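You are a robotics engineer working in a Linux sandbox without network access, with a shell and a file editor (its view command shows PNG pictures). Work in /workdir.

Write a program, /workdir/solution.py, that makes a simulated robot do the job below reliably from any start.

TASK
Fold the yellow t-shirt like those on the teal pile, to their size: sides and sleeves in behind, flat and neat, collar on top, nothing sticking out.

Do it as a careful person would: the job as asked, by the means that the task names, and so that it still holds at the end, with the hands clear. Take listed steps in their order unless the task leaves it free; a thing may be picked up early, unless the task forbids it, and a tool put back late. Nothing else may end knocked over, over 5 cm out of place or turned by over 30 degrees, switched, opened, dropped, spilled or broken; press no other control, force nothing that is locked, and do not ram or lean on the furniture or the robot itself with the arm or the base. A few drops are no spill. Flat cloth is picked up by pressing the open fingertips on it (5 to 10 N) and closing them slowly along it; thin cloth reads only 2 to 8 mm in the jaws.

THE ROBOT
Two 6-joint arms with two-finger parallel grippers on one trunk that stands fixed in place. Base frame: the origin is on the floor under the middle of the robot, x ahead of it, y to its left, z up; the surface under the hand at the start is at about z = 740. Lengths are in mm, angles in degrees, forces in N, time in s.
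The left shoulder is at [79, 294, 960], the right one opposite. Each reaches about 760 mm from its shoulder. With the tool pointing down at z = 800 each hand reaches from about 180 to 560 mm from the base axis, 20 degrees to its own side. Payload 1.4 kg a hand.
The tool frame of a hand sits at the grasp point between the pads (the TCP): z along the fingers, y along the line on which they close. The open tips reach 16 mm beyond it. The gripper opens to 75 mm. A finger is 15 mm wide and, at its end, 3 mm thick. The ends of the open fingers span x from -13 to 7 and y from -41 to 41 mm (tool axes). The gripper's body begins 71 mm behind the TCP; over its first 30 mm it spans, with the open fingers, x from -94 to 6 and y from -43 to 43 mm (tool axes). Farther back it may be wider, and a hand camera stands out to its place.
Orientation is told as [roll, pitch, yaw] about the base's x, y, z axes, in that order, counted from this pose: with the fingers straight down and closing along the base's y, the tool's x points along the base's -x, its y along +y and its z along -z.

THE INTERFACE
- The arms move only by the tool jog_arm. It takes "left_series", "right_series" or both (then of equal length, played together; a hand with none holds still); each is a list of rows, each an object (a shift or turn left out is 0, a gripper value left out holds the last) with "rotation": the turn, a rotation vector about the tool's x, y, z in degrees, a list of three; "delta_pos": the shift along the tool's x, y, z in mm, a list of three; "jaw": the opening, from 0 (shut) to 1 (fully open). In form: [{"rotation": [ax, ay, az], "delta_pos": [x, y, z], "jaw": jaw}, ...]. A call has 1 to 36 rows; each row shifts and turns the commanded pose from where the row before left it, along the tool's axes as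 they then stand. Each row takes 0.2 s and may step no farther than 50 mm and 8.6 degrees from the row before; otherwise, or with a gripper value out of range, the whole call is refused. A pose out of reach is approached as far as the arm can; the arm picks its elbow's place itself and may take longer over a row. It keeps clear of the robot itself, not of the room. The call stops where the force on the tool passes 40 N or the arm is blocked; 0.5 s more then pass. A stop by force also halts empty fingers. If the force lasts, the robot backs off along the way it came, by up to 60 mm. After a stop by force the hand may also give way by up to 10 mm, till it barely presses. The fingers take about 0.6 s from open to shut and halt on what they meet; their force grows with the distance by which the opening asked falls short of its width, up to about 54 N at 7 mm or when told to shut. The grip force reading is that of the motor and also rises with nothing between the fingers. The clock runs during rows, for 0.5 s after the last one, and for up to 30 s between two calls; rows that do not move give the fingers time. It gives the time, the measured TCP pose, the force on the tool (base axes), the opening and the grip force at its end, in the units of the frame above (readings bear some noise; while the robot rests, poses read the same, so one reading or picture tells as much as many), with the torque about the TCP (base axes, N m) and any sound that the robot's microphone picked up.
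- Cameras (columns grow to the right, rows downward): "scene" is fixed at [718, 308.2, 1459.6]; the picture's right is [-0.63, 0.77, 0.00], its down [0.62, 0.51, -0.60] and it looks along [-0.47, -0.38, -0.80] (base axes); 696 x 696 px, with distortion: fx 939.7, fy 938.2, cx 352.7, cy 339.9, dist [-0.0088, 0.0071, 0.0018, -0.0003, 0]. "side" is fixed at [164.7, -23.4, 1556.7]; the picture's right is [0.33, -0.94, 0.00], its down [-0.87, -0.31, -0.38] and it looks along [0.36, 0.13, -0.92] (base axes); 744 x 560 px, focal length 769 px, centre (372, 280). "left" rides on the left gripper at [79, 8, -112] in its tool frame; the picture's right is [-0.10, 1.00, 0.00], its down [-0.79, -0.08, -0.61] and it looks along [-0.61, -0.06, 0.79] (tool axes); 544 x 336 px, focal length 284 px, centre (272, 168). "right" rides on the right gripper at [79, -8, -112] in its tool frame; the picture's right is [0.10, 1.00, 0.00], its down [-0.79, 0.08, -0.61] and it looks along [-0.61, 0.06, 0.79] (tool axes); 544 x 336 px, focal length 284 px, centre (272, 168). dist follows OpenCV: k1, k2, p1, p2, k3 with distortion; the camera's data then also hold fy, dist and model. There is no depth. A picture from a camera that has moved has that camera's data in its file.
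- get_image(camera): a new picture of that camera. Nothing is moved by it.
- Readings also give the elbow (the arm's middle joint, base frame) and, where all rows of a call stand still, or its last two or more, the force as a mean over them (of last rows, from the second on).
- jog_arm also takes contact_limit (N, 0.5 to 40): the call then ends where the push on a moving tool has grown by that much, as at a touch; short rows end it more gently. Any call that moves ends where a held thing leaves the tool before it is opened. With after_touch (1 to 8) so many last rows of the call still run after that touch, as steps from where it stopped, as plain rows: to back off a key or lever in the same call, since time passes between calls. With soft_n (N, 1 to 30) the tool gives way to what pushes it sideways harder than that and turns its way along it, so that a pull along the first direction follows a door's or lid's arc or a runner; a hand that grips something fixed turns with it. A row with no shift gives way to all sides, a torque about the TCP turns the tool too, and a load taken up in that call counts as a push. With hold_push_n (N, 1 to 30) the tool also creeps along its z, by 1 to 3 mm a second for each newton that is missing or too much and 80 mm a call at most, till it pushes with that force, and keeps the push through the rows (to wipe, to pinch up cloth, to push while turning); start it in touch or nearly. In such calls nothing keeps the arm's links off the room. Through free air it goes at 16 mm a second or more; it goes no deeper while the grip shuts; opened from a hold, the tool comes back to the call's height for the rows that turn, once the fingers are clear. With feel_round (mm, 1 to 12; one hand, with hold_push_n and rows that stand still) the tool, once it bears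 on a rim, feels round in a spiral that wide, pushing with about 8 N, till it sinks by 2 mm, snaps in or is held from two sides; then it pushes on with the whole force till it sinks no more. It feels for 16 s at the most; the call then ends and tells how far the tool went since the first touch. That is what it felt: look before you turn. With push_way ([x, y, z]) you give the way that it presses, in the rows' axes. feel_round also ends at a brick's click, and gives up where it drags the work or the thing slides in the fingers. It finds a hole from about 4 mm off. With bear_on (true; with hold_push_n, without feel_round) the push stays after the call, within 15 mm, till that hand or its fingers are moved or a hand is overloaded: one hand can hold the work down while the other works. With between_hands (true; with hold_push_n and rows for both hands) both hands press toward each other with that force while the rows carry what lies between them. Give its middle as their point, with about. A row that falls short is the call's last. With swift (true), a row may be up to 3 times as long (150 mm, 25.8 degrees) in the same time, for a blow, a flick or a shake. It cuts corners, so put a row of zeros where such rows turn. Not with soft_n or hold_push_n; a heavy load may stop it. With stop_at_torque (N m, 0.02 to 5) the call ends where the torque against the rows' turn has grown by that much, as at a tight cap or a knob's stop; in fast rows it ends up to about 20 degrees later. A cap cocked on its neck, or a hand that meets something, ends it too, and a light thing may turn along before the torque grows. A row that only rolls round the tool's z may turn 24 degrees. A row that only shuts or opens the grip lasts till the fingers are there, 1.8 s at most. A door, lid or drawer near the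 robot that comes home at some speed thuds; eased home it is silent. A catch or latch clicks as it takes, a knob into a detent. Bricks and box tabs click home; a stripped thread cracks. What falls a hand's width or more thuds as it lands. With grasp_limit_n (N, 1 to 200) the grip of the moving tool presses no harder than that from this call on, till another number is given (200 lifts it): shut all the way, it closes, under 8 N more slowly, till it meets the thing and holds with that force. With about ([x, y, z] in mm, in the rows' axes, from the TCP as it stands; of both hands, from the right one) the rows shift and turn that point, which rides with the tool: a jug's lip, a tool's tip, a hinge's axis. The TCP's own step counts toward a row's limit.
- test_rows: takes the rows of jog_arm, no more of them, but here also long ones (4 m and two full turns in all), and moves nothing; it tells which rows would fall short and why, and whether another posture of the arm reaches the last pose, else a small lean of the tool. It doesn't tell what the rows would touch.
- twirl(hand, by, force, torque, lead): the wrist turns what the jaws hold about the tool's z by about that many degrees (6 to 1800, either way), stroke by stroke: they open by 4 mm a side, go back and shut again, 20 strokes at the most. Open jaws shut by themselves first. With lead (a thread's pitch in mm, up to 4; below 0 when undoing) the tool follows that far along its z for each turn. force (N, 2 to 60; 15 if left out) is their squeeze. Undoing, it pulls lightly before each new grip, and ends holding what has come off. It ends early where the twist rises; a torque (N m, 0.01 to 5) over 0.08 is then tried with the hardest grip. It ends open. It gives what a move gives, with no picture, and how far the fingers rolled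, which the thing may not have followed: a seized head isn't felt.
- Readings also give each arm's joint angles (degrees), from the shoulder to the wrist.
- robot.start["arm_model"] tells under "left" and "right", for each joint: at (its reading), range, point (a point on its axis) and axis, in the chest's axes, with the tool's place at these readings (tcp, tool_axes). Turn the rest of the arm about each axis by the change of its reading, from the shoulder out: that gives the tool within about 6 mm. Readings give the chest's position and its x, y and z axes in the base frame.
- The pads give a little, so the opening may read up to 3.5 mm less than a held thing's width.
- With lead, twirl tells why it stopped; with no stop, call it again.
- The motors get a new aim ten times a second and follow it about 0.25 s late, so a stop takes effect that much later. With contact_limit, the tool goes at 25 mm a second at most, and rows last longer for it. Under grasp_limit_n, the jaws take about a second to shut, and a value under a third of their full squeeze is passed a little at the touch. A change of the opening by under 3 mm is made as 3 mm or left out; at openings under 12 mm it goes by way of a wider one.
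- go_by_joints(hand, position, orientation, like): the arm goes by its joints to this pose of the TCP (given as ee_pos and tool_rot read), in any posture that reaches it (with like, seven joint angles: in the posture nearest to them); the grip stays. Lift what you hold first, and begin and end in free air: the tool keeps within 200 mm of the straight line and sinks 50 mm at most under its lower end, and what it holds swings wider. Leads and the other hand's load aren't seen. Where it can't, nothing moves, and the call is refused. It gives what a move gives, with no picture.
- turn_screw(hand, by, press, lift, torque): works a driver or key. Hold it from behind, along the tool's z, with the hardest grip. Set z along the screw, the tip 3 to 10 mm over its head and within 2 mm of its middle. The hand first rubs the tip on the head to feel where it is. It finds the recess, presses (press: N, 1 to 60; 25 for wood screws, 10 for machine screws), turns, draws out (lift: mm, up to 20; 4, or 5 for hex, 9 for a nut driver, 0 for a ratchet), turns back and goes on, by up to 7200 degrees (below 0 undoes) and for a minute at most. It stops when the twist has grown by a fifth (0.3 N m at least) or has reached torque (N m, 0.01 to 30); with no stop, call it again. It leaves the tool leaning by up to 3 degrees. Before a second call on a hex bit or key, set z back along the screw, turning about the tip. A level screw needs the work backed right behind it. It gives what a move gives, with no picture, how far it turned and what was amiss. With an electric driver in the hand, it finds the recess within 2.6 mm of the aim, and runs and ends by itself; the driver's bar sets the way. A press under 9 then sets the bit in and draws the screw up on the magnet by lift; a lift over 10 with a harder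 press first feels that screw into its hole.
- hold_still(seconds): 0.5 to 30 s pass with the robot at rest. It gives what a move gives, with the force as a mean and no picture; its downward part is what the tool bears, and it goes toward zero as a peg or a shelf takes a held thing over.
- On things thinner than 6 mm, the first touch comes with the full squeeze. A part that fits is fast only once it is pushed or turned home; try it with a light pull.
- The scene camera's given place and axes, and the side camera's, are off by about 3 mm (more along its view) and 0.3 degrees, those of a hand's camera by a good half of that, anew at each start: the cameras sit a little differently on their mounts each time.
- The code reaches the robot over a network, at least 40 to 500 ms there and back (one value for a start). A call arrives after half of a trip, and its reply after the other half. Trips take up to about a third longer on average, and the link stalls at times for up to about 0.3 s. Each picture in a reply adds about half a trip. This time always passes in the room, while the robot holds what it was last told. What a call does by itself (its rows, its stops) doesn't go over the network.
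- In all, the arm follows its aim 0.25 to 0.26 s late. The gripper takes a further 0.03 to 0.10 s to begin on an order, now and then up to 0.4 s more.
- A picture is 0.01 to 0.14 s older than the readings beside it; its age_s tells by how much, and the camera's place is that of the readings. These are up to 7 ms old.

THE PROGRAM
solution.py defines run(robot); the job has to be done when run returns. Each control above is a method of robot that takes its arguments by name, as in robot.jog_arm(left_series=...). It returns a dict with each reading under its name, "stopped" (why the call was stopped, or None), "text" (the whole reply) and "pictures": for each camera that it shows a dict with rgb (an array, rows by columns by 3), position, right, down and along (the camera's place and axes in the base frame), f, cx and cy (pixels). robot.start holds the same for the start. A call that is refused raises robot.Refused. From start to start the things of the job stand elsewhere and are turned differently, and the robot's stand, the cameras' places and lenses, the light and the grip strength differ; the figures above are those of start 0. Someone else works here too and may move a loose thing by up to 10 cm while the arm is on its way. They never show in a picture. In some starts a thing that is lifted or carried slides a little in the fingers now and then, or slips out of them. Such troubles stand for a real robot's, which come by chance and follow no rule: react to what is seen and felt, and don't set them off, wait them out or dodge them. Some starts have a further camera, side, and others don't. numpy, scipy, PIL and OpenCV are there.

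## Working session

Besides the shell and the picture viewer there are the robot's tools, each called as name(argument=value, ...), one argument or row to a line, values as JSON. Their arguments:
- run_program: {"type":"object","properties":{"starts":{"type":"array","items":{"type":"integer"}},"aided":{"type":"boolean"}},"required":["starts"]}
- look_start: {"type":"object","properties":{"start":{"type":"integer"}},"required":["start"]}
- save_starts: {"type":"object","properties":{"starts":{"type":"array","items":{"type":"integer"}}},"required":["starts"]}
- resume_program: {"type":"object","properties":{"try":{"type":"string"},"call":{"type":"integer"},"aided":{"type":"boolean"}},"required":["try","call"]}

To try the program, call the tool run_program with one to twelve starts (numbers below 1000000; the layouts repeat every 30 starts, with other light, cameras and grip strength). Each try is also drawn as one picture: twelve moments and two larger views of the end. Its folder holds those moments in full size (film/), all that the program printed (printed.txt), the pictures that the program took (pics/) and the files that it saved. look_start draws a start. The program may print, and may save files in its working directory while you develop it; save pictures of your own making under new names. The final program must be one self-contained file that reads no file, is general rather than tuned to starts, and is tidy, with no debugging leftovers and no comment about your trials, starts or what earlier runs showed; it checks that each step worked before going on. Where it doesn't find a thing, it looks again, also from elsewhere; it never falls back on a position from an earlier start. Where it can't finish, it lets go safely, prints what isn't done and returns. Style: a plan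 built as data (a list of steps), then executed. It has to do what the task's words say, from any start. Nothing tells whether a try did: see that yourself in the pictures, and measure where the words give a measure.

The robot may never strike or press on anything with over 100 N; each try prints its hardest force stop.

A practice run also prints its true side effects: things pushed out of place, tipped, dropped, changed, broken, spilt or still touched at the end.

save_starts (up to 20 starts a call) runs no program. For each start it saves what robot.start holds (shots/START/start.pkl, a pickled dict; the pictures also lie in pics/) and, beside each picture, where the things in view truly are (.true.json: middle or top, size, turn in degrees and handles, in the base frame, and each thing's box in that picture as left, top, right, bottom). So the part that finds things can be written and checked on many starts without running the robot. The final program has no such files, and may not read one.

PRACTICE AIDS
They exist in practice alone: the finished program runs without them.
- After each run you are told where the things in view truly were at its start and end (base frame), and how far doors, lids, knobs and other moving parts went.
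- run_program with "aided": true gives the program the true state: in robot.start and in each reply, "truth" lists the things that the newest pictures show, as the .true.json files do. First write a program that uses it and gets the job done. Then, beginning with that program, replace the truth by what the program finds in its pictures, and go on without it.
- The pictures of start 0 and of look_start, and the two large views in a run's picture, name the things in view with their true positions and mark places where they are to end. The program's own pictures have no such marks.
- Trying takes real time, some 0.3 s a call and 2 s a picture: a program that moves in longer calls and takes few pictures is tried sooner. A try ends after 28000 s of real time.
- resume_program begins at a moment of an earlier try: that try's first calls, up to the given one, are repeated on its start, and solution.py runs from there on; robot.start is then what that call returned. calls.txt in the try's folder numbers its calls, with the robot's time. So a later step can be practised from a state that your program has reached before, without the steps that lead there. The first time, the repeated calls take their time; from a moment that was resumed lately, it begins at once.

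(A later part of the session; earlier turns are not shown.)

```bash
cd /workdir && cat main.py
```

```text
"""Fold the yellow t-shirt like the teal ones: both sides in, then the collar end over.

The shirt lies on its face. On it, s runs from the hem to the collar and t to the left
of its middle line. Hand positions are those of the fingertips. Lengths are in mm.
"""
import re
from collections import Counter, namedtuple
from contextlib import suppress
from functools import partial

import cv2
import numpy as np
from scipy.optimize import minimize
from scipy.spatial.transform import Rotation

TABLE = 740.0
X, Y, UP = np.eye(3)
TIP = np.array([0.0, 0.0, 16.0])
SIGN = {"left": 1, "right": -1}
OTHER = {"left": "right", "right": "left"}
HANDS = tuple(SIGN)
ROWS = 36  # in one call of jog_arm
NEAREST = 275.0  # x at which an upright hand still clears the trunk

# Half the shirt's pattern (s, t): hem corner, armpit, cuff, shoulder, collar.
PATTERN = np.array([(0, 0), (0, 150), (229, 151), (215, 186), (295, 237), (352, 142),
                    (383, 70), (397, 50), (386, 28), (382, 0)], float)
CUFF = PATTERN[3:5]
LENGTH = PATTERN[:, 0].max()
WIDTH = 178.0

K = dict(A=0.75, sh=20, gap=7, gaph=7, ins=32, insh=33, F=7, T=100, Th=93, ds=8, pw=1.0, top=0.7, zs=22, zh=16,
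         roll=35, tilt1=16, y1=45, t1=32, ins2=36, gap2=7, F2=7, over=0, pw2=1.5,
         top2=0.9, z2=30, y2=120, t2=30, r2=20, spread=8, carry=0.5, offn=30, offz=8, op=22, H=270, y0=8,
         op2=26, offn2=22, offz2=12, offa=135, patF=4, patz=12, patj=30, pats=[(16, 58), (60, 45), (110, 45)])


class Trouble(Exception):
    """A step did not go as planned."""


class Slipped(Trouble):
    """The cloth left the fingers."""


# ---------------------------------------------------------------- geometry

def heading(degrees):
    return np.array([np.cos(np.radians(degrees)), np.sin(np.radians(degrees)), 0.0])


def from_rpy(roll, pitch, yaw):
    turn = Rotation.from_euler("xyz", [roll, pitch, yaw], degrees=True)
    return turn.as_matrix() @ np.diag([-1.0, 1.0, -1.0])


def attitude(yaw, tilt=0.0, roll=0.0):
    """Tool axes with the fingers pointing down, tilted forward and rolled to their left."""
    turn = Rotation.from_euler("ZXY", [yaw, roll, -tilt], degrees=True)
    return turn.as_matrix() @ from_rpy(0, 0, 0)


def turn_between(a, b):
    return Rotation.from_matrix(a.T @ b).as_rotvec(degrees=True)


class Frame:
    """Where the shirt lies: the middle of its hem and the heading of its collar."""

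    def __init__(self, origin, angle):
        self.origin = np.array([origin[0], origin[1], TABLE])
        self.angle = float(angle)
        self.u, self.v = heading(angle), heading(angle + 90)

    def at(self, s, t, height=0.0):
        return self.origin + np.multiply.outer(s, self.u) + np.multiply.outer(t, self.v) + height * UP

    def local(self, point):
        return (point - self.origin) @ self.u, (point - self.origin) @ self.v

    def toward(self, other, part):
        return Frame(self.origin + (other.origin - self.origin) * part,
                     self.angle + (other.angle - self.angle) * part)


class Grid:
    """A raster over a frame, with rows along s and columns along t."""

    def __init__(self, s_from, s_to, half_width, cell):
        self.cell = cell
        self.s, self.t = np.meshgrid(np.arange(s_from, s_to + 0.1, cell),
                                     np.arange(-half_width, half_width + 0.1, cell), indexing="ij")

    def fill(self, polygon):
        cells = (polygon[:, ::-1] - (self.t[0, 0], self.s[0, 0])) / self.cell
        mask = np.zeros(self.s.shape, np.uint8)
        return cv2.fillPoly(mask, [np.round(cells * 16).astype(np.int32)], 1, shift=4) > 0


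def outline(folded):
    """The shirt's outline (s, t) with the named folds made."""
    halves = {}
    for side, sign in SIGN.items():
        half = PATTERN
        if side in folded:
            shoulder = np.interp(WIDTH / 2, PATTERN[6:4:-1, 1], PATTERN[6:4:-1, 0])
            half = np.vstack([(0, 0), (0, WIDTH / 2), (shoulder, WIDTH / 2), PATTERN[6:]])
        halves[side] = half * (1, sign)
    points = np.vstack([halves["left"], halves["right"][::-1]])
    if "collar" in folded:
        points[:, 0] = np.maximum(points[:, 0], LENGTH / 2) - LENGTH / 2
    return points


# ---------------------------------------------------------------- arms

class Arm:
    """Kinematics and springiness of one arm."""
    JOINTS = [0, 1, 3, 4, 5, 6]
    STIFFNESS = np.array([70.0, 65.0, 70.0, 14.0, 10.0, 10.0])  # N m per radian

    def __init__(self, model, chest):
        self.home, self.limits, self.axes, points = (
            np.array(model[key], float)[self.JOINTS] for key in ("at", "range", "axis", "point"))
        self.points = points + chest
        self.tool = np.array(model["tool_axes"]).T
        self.tip = np.array(model["tcp"]) + chest + self.tool @ TIP

    def forward(self, angles):
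        """Fingertip, tool axes, Jacobian and joint places at these joint angles."""
        turn, shift, axes, points = np.eye(3), np.zeros(3), [], []
        steps = Rotation.from_rotvec(self.axes * (angles - self.home)[:, None], degrees=True).as_matrix()
        for axis, point, step in zip(self.axes, self.points, steps):
            axes.append(turn @ axis)
            points.append(turn @ point + shift)
            shift, turn = shift + turn @ (point - step @ point), turn @ step
        tip = turn @ self.tip + shift
        return tip, turn @ self.tool, np.hstack([np.cross(axes, tip - points), axes]).T, np.array(points)

    def inverse(self, tip, tool):
        angles, weight = self.home, np.repeat([1.0, 200.0], 3)
        for _ in range(60):
            at, axes, jacobian, _ = self.forward(angles)
            error = np.r_[tip - at, Rotation.from_matrix(tool @ axes.T).as_rotvec()] * weight
            if np.linalg.norm(error) < 0.1:
                break
            j = jacobian * weight[:, None]
            step = np.degrees(j.T @ np.linalg.solve(j @ j.T + 25 * np.eye(6), error))
            angles = np.clip(angles + step * min(1, 20 / np.abs(step).max()), *self.limits.T)
        return angles

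    def reaching(self, tip, yaw, tilt):
        """Tool axes for this fingertip place, tilted more if the elbow would be too straight."""
        while tilt < 45 and self.inverse(tip, attitude(yaw, tilt))[2] < 40:
            tilt += 2
        return attitude(yaw, tilt)

    def pressing(self, tip, tool, force):
        """The pose to command so that the soft arm presses straight down at this pose."""
        angles = self.inverse(tip, tool)
        at, axes, jacobian, _ = self.forward(angles)
        sunk, sunk_axes, _, _ = self.forward(angles - np.degrees(jacobian[2] * force / 1000 / self.STIFFNESS))
        return tip + sunk - at, sunk_axes @ axes.T @ tool


Pose = namedtuple("Pose", "tip tool jaw", defaults=[None, None])


class Hands:
    """Moves both hands through poses in the base frame."""

    def __init__(self, robot):
        self.robot, self.reading = robot, robot.start
        chest = np.array(robot.start["chest position"])
        self.arm = {h: Arm(robot.start["arm_model"][h], chest) for h in HANDS}
        self.aim = {h: self.measured(h) for h in HANDS}
        self.parked = False

    def measured(self, hand):
        tool = from_rpy(*self.reading[hand + "_tool_rot"])
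        return Pose(np.array(self.reading[hand + "_ee_pos"]) + tool @ TIP, tool)

    def holds(self, hand):
        return 0.8 < self.reading[hand + "_gripper_width"] < 12

    def subdivide(self, ways, step):
        """The hands' ways from their present aims on, cut into equally many steps of one row each."""
        steps = {h: [self.aim[h]] for h in ways}
        for poses in zip(*ways.values()):
            legs = {h: (steps[h][-1], pose.tip - steps[h][-1].tip,
                        np.zeros(3) if pose.tool is None else turn_between(steps[h][-1].tool, pose.tool), pose.jaw)
                    for h, pose in zip(ways, poses)}
            count = 1 + int(max(max(np.linalg.norm(shift) / step, np.linalg.norm(turn) / 8.3)
                                for _, shift, turn, _ in legs.values()))
            for h, (start, shift, turn, jaw) in legs.items():
                steps[h] += [Pose(start.tip + shift * part, start.tool @ Rotation.from_rotvec(turn * part, degrees=True).as_matrix(), jaw)
                             for part in np.arange(1, count + 1) / count]
        return {h: way[1:] for h, way in steps.items()}

    def row(self, hand, pose):
        """The row of jog_arm that takes a hand's aim on to this pose."""
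        old, self.aim[hand] = self.aim[hand], Pose(pose.tip, pose.tool)
        travel = pose.tip - old.tip - (pose.tool - old.tool) @ TIP
        row = {"delta_pos": (old.tool.T @ travel).tolist(), "rotation": turn_between(old.tool, pose.tool).tolist()}
        return row if pose.jaw is None else dict(row, jaw=float(pose.jaw) / 75)

    def follow(self, ways, step=44):
        """Run the hands through lists of poses, passing over a few that they cannot reach."""
        self.parked, skips = False, 0
        while all(ways.values()):
            ways = self.subdivide(ways, step)
            self.reading = self.robot.jog_arm(**{h + "_series": [self.row(h, pose) for pose in way[:ROWS]] for h, way in ways.items()})
            done, stopped = ROWS, self.reading["stopped"]
            if stopped:
                self.aim.update({h: self.measured(h) for h in ways})
                raise (Slipped if "left the tool" in stopped else Trouble)(stopped)
            short = dict(re.findall(r"(left|right) hand out of reach.*?row (\d+)", self.reading["text"]))
            if short:
                done, skips = min(map(int, short.values())), skips + 1
                self.aim.update({h: self.measured(h) if h in short else way[done - 1]._replace(jaw=None) for h, way in ways.items()})
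                if skips > 3 or all(len(way) <= done for way in ways.values()):
                    if max(np.linalg.norm(way[-1].tip - self.aim[h].tip) for h, way in ways.items()) > 30:
                        raise Trouble("a hand could not reach its place")
                    return
            ways = {h: way[done:] for h, way in ways.items()}

    def move(self, poses, step=44):
        self.follow({h: [pose] for h, pose in poses.items()}, step)

    def park(self):
        """Lift the hands and take them out to the sides, clear of the table and the cameras' view."""
        rest = {h: Pose(np.array([270.0, SIGN[h] * 480, 930]), attitude(SIGN[h] * 30)) for h in HANDS}
        for _ in range(4):
            if self.parked:
                return
            try:
                self.follow({h: [Pose(self.aim[h].tip + (UP + 0.4 * SIGN[h] * Y) * max(0, TABLE + 100 - self.aim[h].tip[2])), rest[h]]
                             for h in HANDS})
            except Trouble:
                continue
            astray = [h for h in HANDS if np.linalg.norm(self.measured(h).tip - rest[h].tip) > 9
                      or np.linalg.norm(turn_between(self.measured(h).tool, rest[h].tool)) > 2]
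            self.aim.update({h: self.measured(h) for h in astray})
            self.parked = not astray

    def touch(self, poses):
        """Set the fingertips lightly on the table at these poses; returns where they came to rest."""
        self.move({h: Pose(np.r_[pose.tip[:2], TABLE - 2 + lean(pose.tool) / 4], pose.tool)
                   for h, pose in poses.items()}, step=12)
        return {h: Pose(self.measured(h).tip - 2 * UP, pose.tool) for h, pose in poses.items()}

    def pressing(self, hand, pose, force):
        return Pose(*self.arm[hand].pressing(pose.tip, pose.tool, force), pose.jaw)

    def links(self):
        """Capsules (end, end, radius) that enclose the arms."""
        for h in HANDS:
            angles = np.array(self.reading[h + "_joint angles"])[Arm.JOINTS]
            tip, tool, _, joints = self.arm[h].forward(angles)
            chain = list(joints) + [tip - 100 * tool[:, 2]]
            yield from ((a, b, 65) for a, b in zip(chain, chain[1:]))
            yield chain[-1], tip, 45
            yield tip + tool @ (-10, -70, -100), tip + tool @ (-10, 70, -100), 45
            yield tip + tool @ (110, 0, -130), tip + tool @ (-70, 0, -100), 50


def lean(tool):
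    return np.degrees(np.arccos(np.clip(-tool[2, 2], -1, 1)))


# ---------------------------------------------------------------- seeing

class View:
    """One picture as evidence for each cloth: 1 where it shows, -1 where not, 0 where hidden."""

    def __init__(self, picture):
        self.picture = picture
        self.axes = np.column_stack([picture[axis] for axis in ("right", "down", "along")])
        red, green, blue = np.moveaxis(cv2.GaussianBlur(picture["rgb"].astype(np.float32), (0, 0), 0.7), -1, 0)
        total = red + green + blue + 25
        self.maps = {"yellow": np.clip(((np.minimum(red, 1.35 * green) - blue) / total - 0.22) / 0.08, -1, 1),
                     "teal": np.clip(((np.minimum(green, 1.35 * blue) - red) / total - 0.08) / 0.03, -1, 1)}
        self.hidden = np.zeros(total.shape, np.uint8)

    def project(self, points):
        p = self.picture
        x, y, depth = np.moveaxis((points - p["position"]) @ self.axes, -1, 0)
        x, y = np.clip([x, y] / np.maximum(depth, 1.0), -2, 2)
        k1, k2, p1, p2, k3 = p["dist"] if p.get("dist") is not None else np.zeros(5)
        r2 = x * x + y * y
        k = 1 + r2 * (k1 + r2 * (k2 + r2 * k3))
        x, y = x * k + 2 * p1 * x * y + p2 * (r2 + 2 * x * x), y * k + p1 * (r2 + 2 * y * y) + 2 * p2 * x * y
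        return np.stack([p["f"] * x + p["cx"], p.get("fy", p["f"]) * y + p["cy"]], -1).astype(np.float32), depth

    def hide_links(self, links):
        for a, b, radius in links:
            pixels, depths = self.project(np.linspace(a, b, 12))
            for pixel, depth in zip(pixels, depths):
                if depth > radius:
                    cv2.circle(self.hidden, pixel.astype(int).tolist(), int(self.picture["f"] * radius / depth), 1, -1)
        self.hidden[self.maps["yellow"] > 0.9] = 0
        return self

    def hide_gripper(self, pose, opening):
        finger = np.array([(x, opening / 2 + y, z) for x, y, z in (
            (9, -2, 2), (9, 5, 2), (-15, -2, 2), (-15, 5, 2), (9, -2, -75), (9, 34, -75), (-50, -2, -75), (-50, 34, -75))])
        body = np.array([(x, y, -82) for x in (6, -94) for y in (-60, 60)])
        for corners in (finger, finger * (1, -1, 1), body):
            pixels, _ = self.project(pose.tip + corners @ pose.tool.T)
            cv2.fillConvexPoly(self.hidden, cv2.convexHull(pixels.astype(np.int32)), 1)
        return self

    def align(self, others, points):
        """Turn this camera by the few degrees that make it agree best with other views at these points."""
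        known = {colour: cv2.GaussianBlur(evidence(others, colour, points), (0, 0), 1.5) for colour in self.maps}
        axes = self.axes

        def discord(turn):
            self.axes = Rotation.from_rotvec(turn, degrees=True).as_matrix() @ axes
            return turn @ turn + sum(np.maximum(-told * self.sample(colour, points), 0).sum() for colour, told in known.items())
< truncated lines 321-402 >
...pe.astype(np.float32), cells, None, cv2.INTER_LINEAR)


class Job:
    """The robot and what it knows."""
    ROOM = Grid(100, 900, 700, 4.0)

    def __init__(self, robot):
        self.robot, self.hands = robot, Hands(robot)
        self.cameras = [name for name in ("side", "scene") if name in robot.start["pictures"]]
        self.shirt = self.pile_distance = None
        self.patted = False

    def view(self, camera):
        view = View(self.robot.get_image(camera=camera)["pictures"][camera])
        if camera in HANDS:
            return view.hide_gripper(self.hands.measured(camera), self.hands.reading[camera + "_gripper_width"])
        return view.hide_links(self.hands.links())

    def look(self):
        """Find the shirt and the pile. Where the fixed cameras show too little, the hands look from above."""
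        self.hands.park()
        room = Frame((0, 0), 0).at(self.ROOM.s, self.ROOM.t, 15)
        views = [self.view(name) for name in self.cameras]
        self.shirt = Shirt(views)
        for h in HANDS:
            if self.shirt.in_view < 0.93 or self.shirt.seen < 0.6:
                self.hands.move({h: Pose(np.array([430.0, SIGN[h] * 240, 990]), attitude(-SIGN[h] * 85), 75)})
                views.append(self.view(h).align(views, room))
                self.hands.park()
                self.shirt = Shirt(views)
        teal = cv2.morphologyEx(np.uint8(evidence(views, "teal", room + 10 * UP) > 0), cv2.MORPH_OPEN, np.ones((5, 5)))
        self.pile_distance = np.minimum(cv2.distanceTransform(1 - teal, cv2.DIST_L2, 5), 250) * self.ROOM.cell

    def confirm(self):
        """Make sure that the shirt has not been moved since the last look."""
        yellow = self.view(self.cameras[0]).sample("yellow", self.shirt.points) > 0.9
        outside = cv2.distanceTransform(np.uint8(~self.shirt.shape), cv2.DIST_L2, 3)
        if np.sum(yellow & (outside > 7) & (outside < 40)) > 600:
            raise Trouble("the shirt has been moved")

    def room_to_pile(self, points):
        cells = (points[..., :2] - (self.ROOM.s[0, 0], self.ROOM.t[0, 0])) / self.ROOM.cell
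        rows, columns = np.moveaxis(np.clip(cells.astype(int), 0, np.array(self.ROOM.s.shape) - 1), -1, 0)
        return self.pile_distance[rows, columns]

    def true_offset(self, hand):
        """How far the fingertips truly are from where they read, by the cloth's edge in the hand's camera.

        The more the hand leans, the more its camera grazes the table and the less it tells of distance.
        """
        pose, view = self.hands.measured(hand), self.view(hand)
        tilt = lean(pose.tool)
        here = Frame(pose.tip, np.degrees(np.arctan2(-pose.tool[1, 0], -pose.tool[0, 0])))
        near, wide, shifts = Grid(-70, 45, 55, 1.0), Grid(-100, 75, 85, 1.0), Grid(-30, 30, 30, 1.0)
        told = view.sample("yellow", here.at(near.s, near.t, 4 + tilt / 8))
        told *= np.exp(-((near.s + 0.7 * tilt) ** 2 + near.t ** 2) / (2 * 25.0 ** 2))
        known = cv2.GaussianBlur(2 * self.shirt.covers(here.at(wide.s, wide.t)) - 1, (0, 0), 1.5)
        fit = cv2.matchTemplate(known, told, cv2.TM_CCORR) / (np.abs(told).sum() + 1)
        best = np.argmax(fit - 4e-5 * (shifts.s ** 2 + shifts.t ** 2))
        if fit.flat[best] < 0.65:
            raise Trouble("the shirt is not where it was seen")
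        return shifts.s.flat[best] / (1 + (tilt / 24) ** 2) * here.u + shifts.t.flat[best] * here.v


# ---------------------------------------------------------------- handling cloth

Grasp = namedtuple("Grasp", "edge outward tool inset gap")


def pinch_middle(grasp):
    return grasp.edge + grasp.outward * (grasp.gap - grasp.inset) / 2


def set_down(job, grasps):
    """Set the open fingertips astride the cloth's edge, guided by the hands' cameras.

    Returns the poses at which they rest, as read, and how far they truly are from there.
    """
    hands = job.hands
    hover = {h: Pose(pinch_middle(g) + UP * (17 + 0.4 * lean(g.tool)), g.tool, g.inset + g.gap) for h, g in grasps.items()}
    hands.follow({h: [pose._replace(tip=pose.tip + 25 * UP), pose] for h, pose in hover.items()})
    job.confirm()
    offset = {h: job.true_offset(h) for h in grasps}
    for _ in range(3):
        aims = {}
        for h, g in grasps.items():
            x, y, _ = hands.aim[h].tip + pinch_middle(g) - offset[h] - hands.measured(h).tip
            aims[h] = Pose(np.array([max(x, NEAREST), y, hover[h].tip[2]]), g.tool)
        hands.follow({h: [Pose(np.r_[hands.aim[h].tip[:2], aim.tip[2]]), aim] for h, aim in aims.items()})
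        rest = hands.touch(aims)
        offset = {h: job.true_offset(h) for h in grasps}
        miss = {h: (rest[h].tip + offset[h] - pinch_middle(g)) * (1, 1, 0) for h, g in grasps.items()}
        if all(abs(miss[h] @ g.outward) < 4.5 and np.linalg.norm(miss[h]) < 10 for h, g in grasps.items()):
            break
    return rest, offset


def pinch(job, grasps, force):
    """Pinch up the cloth's edge with each hand: the inner fingertip holds, the outer one gathers.

    Returns the poses of the shut fingertips, as read, and how far they truly are from there.
    """
    hands, offsets = job.hands, {}
    hands.move({h: Pose(pinch_middle(g) + 125 * UP + 90 * SIGN[h] * Y, g.tool, g.inset + g.gap) for h, g in grasps.items()})
    empty = grasps
    for _ in range(3):
        rest, offset = set_down(job, empty)
        offsets.update(offset)
        ways = {}
        for h, g in empty.items():
            opening = g.inset + g.gap
            ways[h] = [hands.pressing(h, rest[h], part * force) for part in (0.1, 0.25, 0.45, 0.7, 1)]
            ways[h] += [hands.pressing(h, Pose(rest[h].tip - g.outward * (opening - max(w, 5)) / 2, g.tool, w), force)
                        for w in np.r_[np.linspace(opening, 0, 11), 0]]
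        with suppress(Slipped):
            hands.follow(ways)
        hands.follow({h: [Pose(hands.measured(h).tip - UP, g.tool, 0)] * 2 for h, g in empty.items()})
        empty = {h: g._replace(inset=g.inset + 7) for h, g in grasps.items() if not hands.holds(h)}
        if not empty:
            return {h: Pose(hands.measured(h).tip, g.tool) for h, g in grasps.items()}, offsets
        hands.follow({h: [Pose(hands.aim[h].tip + 8 * UP, jaw=20), Pose(hands.aim[h].tip + 30 * UP)] for h in empty})
    raise Trouble("the pinch missed the cloth")


def swing(tip, outward, radius, part, flatness, top):
    """A point of the low arch that takes a pinch over a fold line this far away."""
    cos, sin = np.cos(np.pi * part), np.sin(np.pi * part)
    scale = radius * (abs(cos) ** flatness + abs(sin) ** flatness) ** (-1 / flatness)
    return tip + outward * (scale * cos - radius) + UP * top * scale * sin


def lay_down(hands, ways_off, opening):
    """Open the fingers and draw them out by the given shifts, so that the tucks unroll."""
    hands.move({h: hands.aim[h]._replace(jaw=opening) for h in ways_off})
    hands.follow({h: [Pose(hands.aim[h].tip + way), Pose(hands.aim[h].tip + way + 37 * UP)] for h, way in ways_off.items()}, step=20)


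def fold_side(job, side):
    """Turn one side in: the side's own hand takes the cuff, the other one the hem corner."""
    hands, frame, sign, helper = job.hands, job.shirt.frame, SIGN[side], OTHER[side]
    outward = sign * frame.v
    cuff = CUFF[0] + K["A"] * (CUFF[1] - CUFF[0])
    slant = sign * np.degrees(np.arctan2(*(CUFF[1] - CUFF[0])[::-1]))
    along_sleeve = heading(frame.angle + slant + sign * 90)
    shut, offset = pinch(job, {
        side: Grasp(job.shirt.rim(frame.at(cuff[0], sign * cuff[1]), along_sleeve), along_sleeve,
                    attitude(frame.angle + slant, 10), K["ins"], K["gap"]),
        helper: Grasp(job.shirt.rim(frame.at(K["sh"], sign * PATTERN[1, 1]), outward), outward, attitude(frame.angle), K["insh"], K["gaph"])}, K["F"])
    ways = {h: [] for h in HANDS}
    for part in np.arange(1, 13) / 12:
        for h, line, drop in ((side, K["T"], K["zs"]), (helper, K["Th"], K["zh"])):
            radius = sign * frame.local(shut[h].tip + offset[h])[1] - line
            tip = swing(shut[h].tip, outward, radius, part, K["pw"], K["top"]) + part * (drop * UP + K["carry"] * offset[h] + (h == side) * K["ds"] * frame.u)
            ways[h].append(Pose(tip, hands.arm[h].reaching(tip, frame.angle + slant * np.cos(np.pi * part), 10 + K["tilt1"] * part) if h == side
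                                else attitude(frame.angle, 0, sign * K["roll"] * part)))
    hands.follow(ways, step=30)
    lay_down(hands, {helper: -K["offn"] * outward + K["offz"] * UP,
                     side: K["offn"] * heading(frame.angle - slant - sign * 90) + K["offz"] * UP}, K["op"])


def fold_collar(job):
    """Take both shoulders and lay them on the hem, which turns the front of the collar up."""
    hands, shirt, frame = job.hands, job.shirt, job.shirt.frame
    grasps = {}
    for h, sign in SIGN.items():
        corner = frame.at(*shirt.farthest(0.55, 0.83 * sign))
        grasps[h] = Grasp(corner, heading(frame.angle + sign * (90 - K["y1"])),
                          hands.arm[h].reaching(corner - 8 * X, frame.angle - sign * K["y1"], K["t1"]), K["ins2"], K["gap2"])
    shut, offset = pinch(job, grasps, K["F2"])
    line = (shirt.farthest(1, 0)[0] - K["over"]) / 2
    ways = {h: [shut[h]] for h in HANDS}
    for part in np.arange(1, 17) / 16:
        eased = (1 - np.cos(np.pi * part)) / 2
        for h, sign in SIGN.items():
            radius = frame.local(shut[h].tip + offset[h])[0] - line
            tip = swing(shut[h].tip, frame.u, radius, part, K["pw2"], K["top2"])
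            ways[h].append(Pose(tip + part * (K["z2"] * UP + K["carry"] * offset[h]) + eased * K["spread"] * sign * frame.v,
                                attitude(frame.angle - sign * (K["y1"] + (K["y2"] - K["y1"]) * eased),
                                         lean(shut[h].tool) * (1 - eased) + K["t2"] * eased, sign * K["r2"] * eased)))
    hands.follow(ways, step=30)
    lay_down(hands, {h: K["offn2"] * heading(frame.angle + sign * K["offa"]) + K["offz2"] * UP for h, sign in SIGN.items()}, K["op2"])


def pat(job):
    """Press the packet flat with the fingertips, from the fold toward the collar."""
    hands, frame = job.hands, job.shirt.frame
    for number, (s, t) in enumerate(K["pats"]):
        above = {h: Pose(frame.at(s, -sign * t, 62), attitude(-sign * 75, 32), K["patj"]) for h, sign in SIGN.items()}
        if number == 0:
            hands.follow({h: [pose._replace(tip=pose.tip + 50 * UP + 90 * SIGN[h] * Y), pose] for h, pose in above.items()})
            job.confirm()
        hands.follow({h: [pose, hands.pressing(h, pose._replace(tip=pose.tip - (62 - K["patz"]) * UP), K["patF"])]
                      for h, pose in above.items()}, step=15)
        hands.move(above, step=25)
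    job.patted = True


def slide(job, goal):
    """Press on the shirt with both hands and slide it until its frame is the goal.

    Cloth that is pushed buckles, so each hand presses toward the end that leads on its side.
    """
    hands, frame = job.hands, job.shirt.frame
    spots = {}
    for h, sign in SIGN.items():
        t = sign * (62 if h in job.shirt.folded else 105)
        way = goal.at(205, t) - frame.at(205, t)
        spots[h] = min(205 + 100 * way @ frame.u / max(np.linalg.norm(way), 10), 560 - frame.origin[0]), t

    def poses(part, height):
        now = frame.toward(goal, part)
        return {h: Pose(now.at(*spots[h], height[h]), attitude(now.angle - sign * 45, 28), 36) for h, sign in SIGN.items()}

    above = poses(0, dict.fromkeys(HANDS, 45))
    hands.follow({h: [pose._replace(tip=pose.tip + 70 * UP + 60 * SIGN[h] * Y), pose] for h, pose in above.items()})
    job.confirm()
    height = {h: pose.tip[2] - TABLE for h, pose in hands.touch(above).items()}
    way = max(np.linalg.norm(goal.at(*spot) - frame.at(*spot)) for spot in spots.values())
    track = [poses(part, height) for part in np.r_[np.linspace(0, 1, int(way / 10) + 2), 1.05 + 8 / max(way, 10)]]
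    hands.follow({h: [hands.pressing(h, point[h], 4) for point in track] for h in HANDS}, step=15)
    hands.follow({h: [Pose(hands.measured(h).tip, track[-1][h].tool), Pose(hands.measured(h).tip + 30 * UP)] for h in HANDS}, step=15)


# ---------------------------------------------------------------- where to work

def work_place(job, fold):
    """Where the shirt has to lie for a fold: straight ahead of the robot, as far as the pile allows."""
    corners = outline(job.shirt.folded)
    rim = np.linspace(corners, np.roll(corners, 1, 0), 12).reshape(-1, 2)
    places = [Frame((K["H"] - 4 * len(job.shirt.folded), y - K["y0"] * SIGN.get(fold, 0)), 0) for y in sorted(range(-150, 151, 5), key=abs)]
    return max(places, key=lambda place: min(job.room_to_pile(place.at(*rim.T)).min(), 36))


def is_placed(job, fold):
    frame, goal = job.shirt.frame, work_place(job, fold)
    x, y, _ = frame.origin - goal.origin
    y *= SIGN.get(fold, 0.5 * np.sign(y))
    return fold in job.shirt.folded or (abs(x) < 11 and -16 < y < 17 and abs(frame.angle) < 4)


def place(job, fold):
    slide(job, work_place(job, fold))


def is_folded(job, fold):
    return fold in job.shirt.folded


def is_found(job):
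    return job.shirt.seen > 0.5 and job.shirt.likeness > 0.6


def is_patted(job):
    return job.patted


# ---------------------------------------------------------------- the plan

Step = namedtuple("Step", "name act done")

PLAN = [
    Step("find the shirt", Job.look, is_found),
    Step("lay the shirt ready for its right side", partial(place, fold="right"), partial(is_placed, fold="right")),
    Step("fold the right side in", partial(fold_side, side="right"), partial(is_folded, fold="right")),
    Step("lay the shirt ready for its left side", partial(place, fold="left"), partial(is_placed, fold="left")),
    Step("fold the left side in", partial(fold_side, side="left"), partial(is_folded, fold="left")),
    Step("lay the shirt ready for the last fold", partial(place, fold="collar"), partial(is_placed, fold="collar")),
    Step("fold the collar end over", fold_collar, partial(is_folded, fold="collar")),
    Step("pat the packet flat", pat, is_patted),
]
TRIES = 4


def let_go(hands):
    with suppress(Trouble):
        hands.move({h: hands.aim[h]._replace(jaw=30) for h in HANDS})
    hands.park()


def run(robot):
    """Look, take the first step that the shirt shows is still open, and look again."""
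    job, tries = Job(robot), Counter()
    job.look()
    while open_steps := [step for step in PLAN if not step.done(job)]:
        step = open_steps[0]
        tries[step.name] += 1
        if tries[step.name] > TRIES:
            print("Not done:", "; ".join(step.name for step in open_steps))
            return
        try:
            step.act(job)
        except Trouble as trouble:
            print(f"{step.name}: {trouble}")
            let_go(job.hands)
        job.look()
```

```bash
cd /workdir && cat dev.py mk.py sm.py fin.py an.py ms.py; ls; ls runs | tail -30
```

```text
# ---- dev only
import time as _time, pickle as _pickle, sys as _sys, traceback as _tb
_LOG=open('log.txt','w'); VAR={}
def print(*a): _LOG.write(' '.join(map(str,a))+'\n'); _LOG.flush()
def _r(v,n=0): return np.round(np.asarray(v,float),n).tolist()
class _Proxy:
    def __init__(s,r): s.r=r; s.start=r.start; s.n=0; s.t0=_time.time(); s.Refused=r.Refused; s.job=None; s.rec=[]
    def jog_arm(s,**k):
        r=s.r.jog_arm(**k); s.n+=1; f=_sys._getframe(1)
        while f.f_code.co_name in('follow','move'): f=f.f_back
        for h in HANDS:
            if h+'_series' in k:
                tool=from_rpy(*r[h+'_tool_rot'])
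                print(f"[{s.n} {_time.time()-s.t0:.0f}s t={r['time']:.1f}] {f.f_code.co_name}:{f.f_lineno} {h[0]} cmd={_r(s.job.hands.aim[h].tip)} tip={_r(r[h+'_ee_pos']+tool@TIP,1)} rot={_r(r[h+'_tool_rot'])} F={_r(r[h+'_wrist_force'])} w={r[h+'_gripper_width']} g={r[h+'_grip_force']}")
        for l in r['text'].split('\n'):
            if 'out of reach' in l or 'sound' in l or 'heard' in l: print('  !!',l)
        if r['stopped']: print('  !!',r['stopped'])
        s.rec.append((s.n,f.f_code.co_name,{a:v for a,v in r.items() if a not in('pictures','truth','text')})); _pickle.dump(s.rec,open('rec.pkl','wb'))
        return r
    def get_image(s,camera):
        r=s.r.get_image(camera=camera); s.n+=1
        if camera=='side' and r.get('truth'):
            for t in r['truth']:
                if 'yellow' in t['name']: print(f"[{s.n}] TRUTH top",t['top_z'],'c',t['centre'],t['own_corners'],t['neck'])
        return r
    def __getattr__(s,a): return getattr(s.r,a)
def _wrap(owner,name,after):
    f=getattr(owner,name) if owner else globals()[name]
    def g(*a,**k):
        out=f(*a,**k); after(out,*a,**k); return out
    setattr(owner,name,g) if owner else globals().__setitem__(name,g)
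def _looked(out,job,*a,**k):
    s=job.shirt; pts=np.argwhere(s.shape).astype('f'); st=(20,120,220,300,350) if 'collar' not in s.folded else (15,60,110,160)
    print(f'[{job.robot.n}] LOOK',s.folded,_r(s.frame.origin[:2]),round(s.frame.angle,1),'seen %.2f like %.3f'%(s.seen,s.likeness),'L',[int(s.edge('left',x)) for x in st],'R',[int(s.edge('right',x)) for x in st],'s',round(s.farthest(-1,0)[0]),round(s.farthest(1,0)[0]),'rect',_r(cv2.minAreaRect(pts)[1]))
_wrap(Job,'look',_looked)
_wrap(Job,'__init__',lambda out,job,robot:setattr(robot,'job',job))
_wrap(Job,'true_offset',lambda out,job,hand,*a,**k:print(f'[{job.robot.n}] OFFSET',hand,0,_r(out[:2]),'tip',_r(job.hands.measured(hand).tip)))
_wrap(None,'slide',lambda out,job,goal:print('SLID to',_r(goal.origin[:2]),goal.angle))
def _pinched(out,job,g,*a,**k):
    print('PINCHED',[(h,job.hands.reading[h+'_gripper_width'],job.hands.reading[h+'_grip_force']) for h in g])
    if K.get('pics'):
        for h in g: job.view(h)
_wrap(None,'pinch',_pinched)
_ld=lay_down
def lay_down(hands,*a,**k):
    if K.get('held'):
        for c in('side','scene'): hands.robot.get_image(camera=c)
        print(f'[{hands.robot.n}] HELD',[(h,_r(hands.measured(h).tip)) for h in HANDS],[_r(hands.reading[h+'_joint angles'],1) for h in HANDS])
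    _ld(hands,*a,**k)
_run=run
_K0=dict(K)
_init=Job.__init__
def _init2(job,robot):
    _init(job,robot)
    if K.get('noside'): job.cameras=['scene']
Job.__init__=_init2
def run(robot):
    K.update(VAR.get(round(float(robot.start['pictures']['scene']['position'][0]),1),{})); print('VAR',VAR.get(round(float(robot.start['pictures']['scene']['position'][0]),1)))
    try: _run(_Proxy(robot))
    except Exception: print(_tb.format_exc()); raise
import pickle,sys
def mk(files,V):
    d={round(float(pickle.load(open(f'/workdir/shots/{i}/start.pkl','rb'))['pictures']['scene']['position'][0]),1):v for i,v in V.items()}
    assert len(d)==len(V)
    open('/workdir/solution.py','w').write('\n'.join(open('/workdir/'+f).read() for f in files).replace('VAR={}','VAR=%r'%d))
import sys,glob,re
for r in sorted(glob.glob('runs/'+sys.argv[1]+'*'),key=lambda r:int(re.search(r'start(\d+)',r)[1])):
    out=[]
    for l in open(r+'/log.txt'):
        l=l.strip()
        if l.startswith('VAR'): out.append(l[4:].replace("'","").replace(': ','='))
        elif 'LOOK' in l:
            m=re.search(r'LOOK \((.*?)\) (\[.*?\]) (\S+) seen (\S+) like (\S+) L (\[.*?\]) R (\[.*?\]) s (\S+) (\S+) rect (.*)',l)
            st=''.join(x.strip(" '")[:1] for x in m[1].split(','))
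            out.append((f"\n    {st}:{m[2]}{m[3]} k{m[5]} L{m[6]} R{m[7]} {m[10]}" if len(st)>=int(sys.argv[2]) else f"{st}:{m[2]}{m[3]}").replace('.0,',',').replace('.0]',']').replace(', ',','))
        elif 'TRUTH' in l: top=l.split()[3]
        elif l.startswith('PINCHED'): out.append('P'+'/'.join(re.findall(r"', (\S+?),",l)))
        elif l.startswith('SLID'): out.append('slid')
        elif '!!' in l or 'TROUBLE' in l or 'Not done' in l or 'Error' in l or not l.startswith('['): out.append('<'+l.replace('; the commanded pose is now the measured one','')[:90]+'>')
        if 'LOOK' in l and 'top' in dir() and len(st)>=int(sys.argv[2]): out.append('top'+top[:-2])
    print(re.search(r'start(\d+)',r)[1],' '.join(out))
import sys,glob,re,numpy as np,cv2
from ms import tile
# last fixed picture of every run
rs=sorted(glob.glob('runs/'+sys.argv[1]+'*'),key=lambda r:int(re.search(r'start(\d+)',r)[1])); w=int(sys.argv[2]) if len(sys.argv)>2 else 300
T=[tile(sorted(glob.glob(r+'/pics/*side.png'))[-1],w,(215,505,-145,145),()) for r in rs]
while len(T)%6: T.append(T[0]*0)
cv2.imwrite('view/z.png',np.vstack([np.hstack(T[i:i+6]) for i in range(0,len(T),6)])[:,:,::-1])
import sys,glob,re,json,numpy as np
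from main import Frame
def nums(s): return [float(x) for x in re.findall(r'-?\d+\.?\d*',s)]
for r in sorted(sum([glob.glob('runs/'+a+'*') for a in sys.argv[1:]],[]),key=lambda r:(r[:8],int(re.search(r'start(\d+)',r)[1]))):
    out=[]; off={}; neck=None; tip={}; prev=None
    for l in open(r+'/log.txt'):
        if 'TRUTH' in l: v=nums(l.split('TRUTH')[1]); tn=np.array(v[-3:]); cs=np.array(v[4:16]).reshape(4,3)
        m=re.search(r'LOOK \((.*?)\) (\[.*?\]) (\S+) seen (\S+) like (\S+) L (\[.*?\]) R (\[.*?\])',l)
        if m:
            st=''.join(x.strip(" '")[:1] for x in m[1].split(',')); f=Frame(json.loads(m[2]),float(m[3])); L,R=json.loads(m[6]),json.loads(m[7]); s,t=f.local(tn)
            if st=='' : bias=t
            if st=='r' and prev=='': out.append(f"r: R{R[0]} {R[3]+t-bias:.0f} dneck{np.round(tn[:2]-neck[:2])}")
            if st=='lr' and prev=='r': out.append(f"lr: L{L[4]-t+bias:.0f} R{R[4]+t-bias:.0f} dneck{np.round(tn[:2]-neck[:2])}")
            prev=st; neck=tn
        m=re.search(r'OFFSET (\w)\w+ \d+ (\[.*?\]) tip (\[.*?\])',l)
        if m: off[m[1]]=np.array(json.loads(m[2]))
        m=re.search(r'pinch:\d+ (\w) cmd=.*? tip=(\[.*?\])',l)
        if m: tip[m[1]]=np.array(json.loads(m[2]))
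        if l.startswith('PINCHED'):
            if prev=='lr': out.append('pinch '+' '.join(f"{h}{np.round(tip[h][:2]+off[h]-neck[:2]-[0,-bias])}" for h in 'lr'))
            else: out.append('o'+''.join(f"{h}{off[h]}" for h in 'lr'))
    print(r[5:],' '.join(out).replace('.]',']').replace('. ',' ').replace('  ',' ').replace('[ ','['))
import sys,glob,os,numpy as np,cv2
from vw import *
def tile(f,w,box,raw):
    p=load(f); n=os.path.basename(f)[:-4]
    if 'left' in n or 'right' in n: im=p['rgb'][0:250,147:397]
    elif any(r in n for r in raw): im=p['rgb']
    else: im=top(p,748,box[:2],box[2:],max(box[3]-box[2],box[1]-box[0])/w)
    sc=w/max(im.shape[:2]); im=cv2.resize(im,None,fx=sc,fy=sc,interpolation=cv2.INTER_AREA if sc<1 else cv2.INTER_CUBIC)
    c=np.zeros((w,w,3),np.uint8); im=im[:w,:w]; c[:im.shape[0],:im.shape[1]]=im
    cv2.putText(c,f.split('/')[1].split('start')[1]+' '+n,(5,18),0,0.55,(255,0,255),2); return c
if __name__=='__main__':
    import argparse
    a=argparse.ArgumentParser(); a.add_argument('runs'); a.add_argument('-s',nargs='*'); a.add_argument('-l',type=int,default=0); a.add_argument('-i',nargs='*',type=int); a.add_argument('-c',type=int,default=0); a.add_argument('-w',type=int,default=400); a.add_argument('-b',nargs=4,type=int,default=(190,730,-240,300)); a.add_argument('-r',nargs='*',default=())
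    a=a.parse_args(); rows=[]
    for r in sorted(glob.glob('runs/'+a.runs+'*'),key=lambda r:(r.split('_')[0],int(''.join(c for c in r.split('start')[1].split('_')[0] if c.isdigit())))):
        fs=[f for f in sorted(glob.glob(r+'/pics/*.png')) if not os.path.basename(f).startswith('000') and (not a.s or any(s in os.path.basename(f) for s in a.s))]
        if a.i: fs=[fs[i] for i in a.i if -len(fs)<=i<len(fs)]
        rows.append([tile(f,a.w,a.b,a.r) for f in fs[-a.l:]])
    if a.c:
        t=sum(rows,[]); rows=[t[i:i+a.c] for i in range(0,len(t),a.c)]
    n=max(map(len,rows))
    cv2.imwrite('view/z.png',np.vstack([np.hstack(r+[np.zeros((a.w,a.w,3),np.uint8)]*(n-len(r))) for r in rows])[:,:,::-1])
an.py
an2.py
dev.py
e1.py
e2.py
e3.py
e4.py
e5.py
e6.py
e7.py
e8.py
e9.py
fin.py
fitk.py
geo.py
held.py
held2.py
kin.py
lay.py
lib0.py
lib1.py
lib2.py
main.py
main_017.py
mk.py
montage.py
ms.py
pics
reach.py
rp.py
rp2.py
runs
shots
sm.py
solution.py
start0
tmpl.py
tv.py
view
vw.py
019_start26
019_start29
019_start3
019_start6
019_start7
019_start9
020_start11
020_start13
020_start14
020_start15
020_start17
020_start18
020_start20
020_start21
020_start39
020_start4
020_start5
020_start8
021_start11
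021_start13
021_start15
021_start17
021_start18
021_start20
021_start23
021_start25
021_start27
021_start28
021_start39
021_start4
```

```bash
cd /workdir && sed -n 318,405p main.py; python3 fin.py 021 330
```

```text
        def discord(turn):
            self.axes = Rotation.from_rotvec(turn, degrees=True).as_matrix() @ axes
            return turn @ turn + sum(np.maximum(-told * self.sample(colour, points), 0).sum() for colour, told in known.items())

        discord(minimize(discord, np.zeros(3), method="Powell", options={"xtol": 0.05, "ftol": 0.01}).x)
        return self

    def sample(self, colour, points):
        pixels, _ = self.project(points)
        hidden = cv2.remap(self.hidden, pixels, None, cv2.INTER_NEAREST, borderValue=1)
        return cv2.remap(self.maps[colour], pixels, None, cv2.INTER_LINEAR, borderMode=cv2.BORDER_REPLICATE) * (1 - hidden)


def evidence(views, colour, points):
    """What the first of the views that sees each point tells about it."""
    told = np.zeros(points.shape[:-1], np.float32)
    for view in views:
        told = np.where(told == 0, view.sample(colour, points), told)
    return told


def best_match(views, points, template, blur):
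    """Score and shift (rows, columns) at which a mask best explains the yellow at these points."""
    soft = cv2.GaussianBlur(template.astype(np.float32), (0, 0), blur)
    scores = cv2.matchTemplate(evidence(views, "yellow", points), soft, cv2.TM_CCORR)
    place = np.unravel_index(scores.argmax(), scores.shape)
    return scores.max(), np.array(place) - (np.array(scores.shape) - 1) / 2


def fit_outline(views, folded, guess, cell, reach, turns):
    """The frame near the guess in which the outline with these folds fits best, and its score."""
    inner = Grid(-24, 420, 264, cell)
    outer = Grid(-24 - reach, 420 + reach, 264 + reach, cell)
    template, fits = inner.fill(outline(folded)), []
    for turn in turns:
        frame = Frame(guess.at(200, 0) - 200 * heading(guess.angle + turn), guess.angle + turn)
        score, shift = best_match(views, frame.at(outer.s, outer.t, thickness(folded)), template, 4 / cell)
        fits.append((score, Frame(frame.at(*shift * cell), frame.angle)))
    return max(fits, key=lambda fit: fit[0])


def thickness(folded):
    return 15.0 if "collar" in folded else 3.0 + 2.0 * len(folded)


class Shirt:
    """The shirt as last seen: its frame, the folds that it shows and its true shape."""
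    GRID = Grid(-70, 460, 300, 1.0)
    STAGES = [(), ("left",), ("right",), ("left", "right"), ("left", "right", "collar")]

    def __init__(self, views):
        fits = [(*fit_outline(views, folded, Frame((270, 0), 180 * ("collar" in folded)), 6.0, 300, np.arange(-45, 46, 5)), folded)
                for folded in self.STAGES]
        _, rough, self.folded = max(fits, key=lambda fit: fit[0])
        _, rough = fit_outline(views, self.folded, rough, 2.0, 16, np.arange(-4, 5))
        _, self.frame = fit_outline(views, self.folded, rough, 1.0, 3, np.arange(-2, 3) / 3)
        self.points = self.frame.at(self.GRID.s, self.GRID.t, thickness(self.folded))
        told = evidence(views, "yellow", self.points)
        expected = self.GRID.fill(outline(self.folded))
        shape = cv2.morphologyEx(np.uint8(np.where(told == 0, expected, told > 0)), cv2.MORPH_OPEN, np.ones((3, 3)))
        _, parts = cv2.connectedComponents(shape)
        self.shape = parts == np.bincount(parts[expected])[1:].argmax() + 1 if shape[expected].any() else shape > 0
        self.in_view, self.seen = np.mean(told[expected] != 0), np.mean(told[expected] > 0)
        self.likeness = np.sum(self.shape & expected) / np.sum(self.shape | expected)

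    def edge(self, side, s):
        """How far the cloth reaches to one side at this distance from the hem."""
        row = int(s - self.GRID.s[0, 0])
        return np.max(SIGN[side] * self.GRID.t[row][self.shape[row]], initial=0)

    def farthest(self, along, across):
        """The point (s, t) of the cloth that lies farthest in a direction."""
        s, t = self.GRID.s[self.shape], self.GRID.t[self.shape]
        far = np.argsort(s * along + t * across)[-20:]
        return s[far].mean(), t[far].mean()

    def rim(self, near, outward):
        """The cloth's edge, sought close to this point along this direction."""
        ray = near + np.arange(-20, 21.0)[:, None] * outward
        return ray[np.flatnonzero(self.covers(ray[None]) > 0.5).max(initial=0)]

    def covers(self, points):
        s, t = self.frame.local(points)
        cells = np.stack([t - self.GRID.t[0, 0], s - self.GRID.s[0, 0]], -1).astype(np.float32)
        return cv2.remap(self.shape.astype(np.float32), cells, None, cv2.INTER_LINEAR)


class Job:
```

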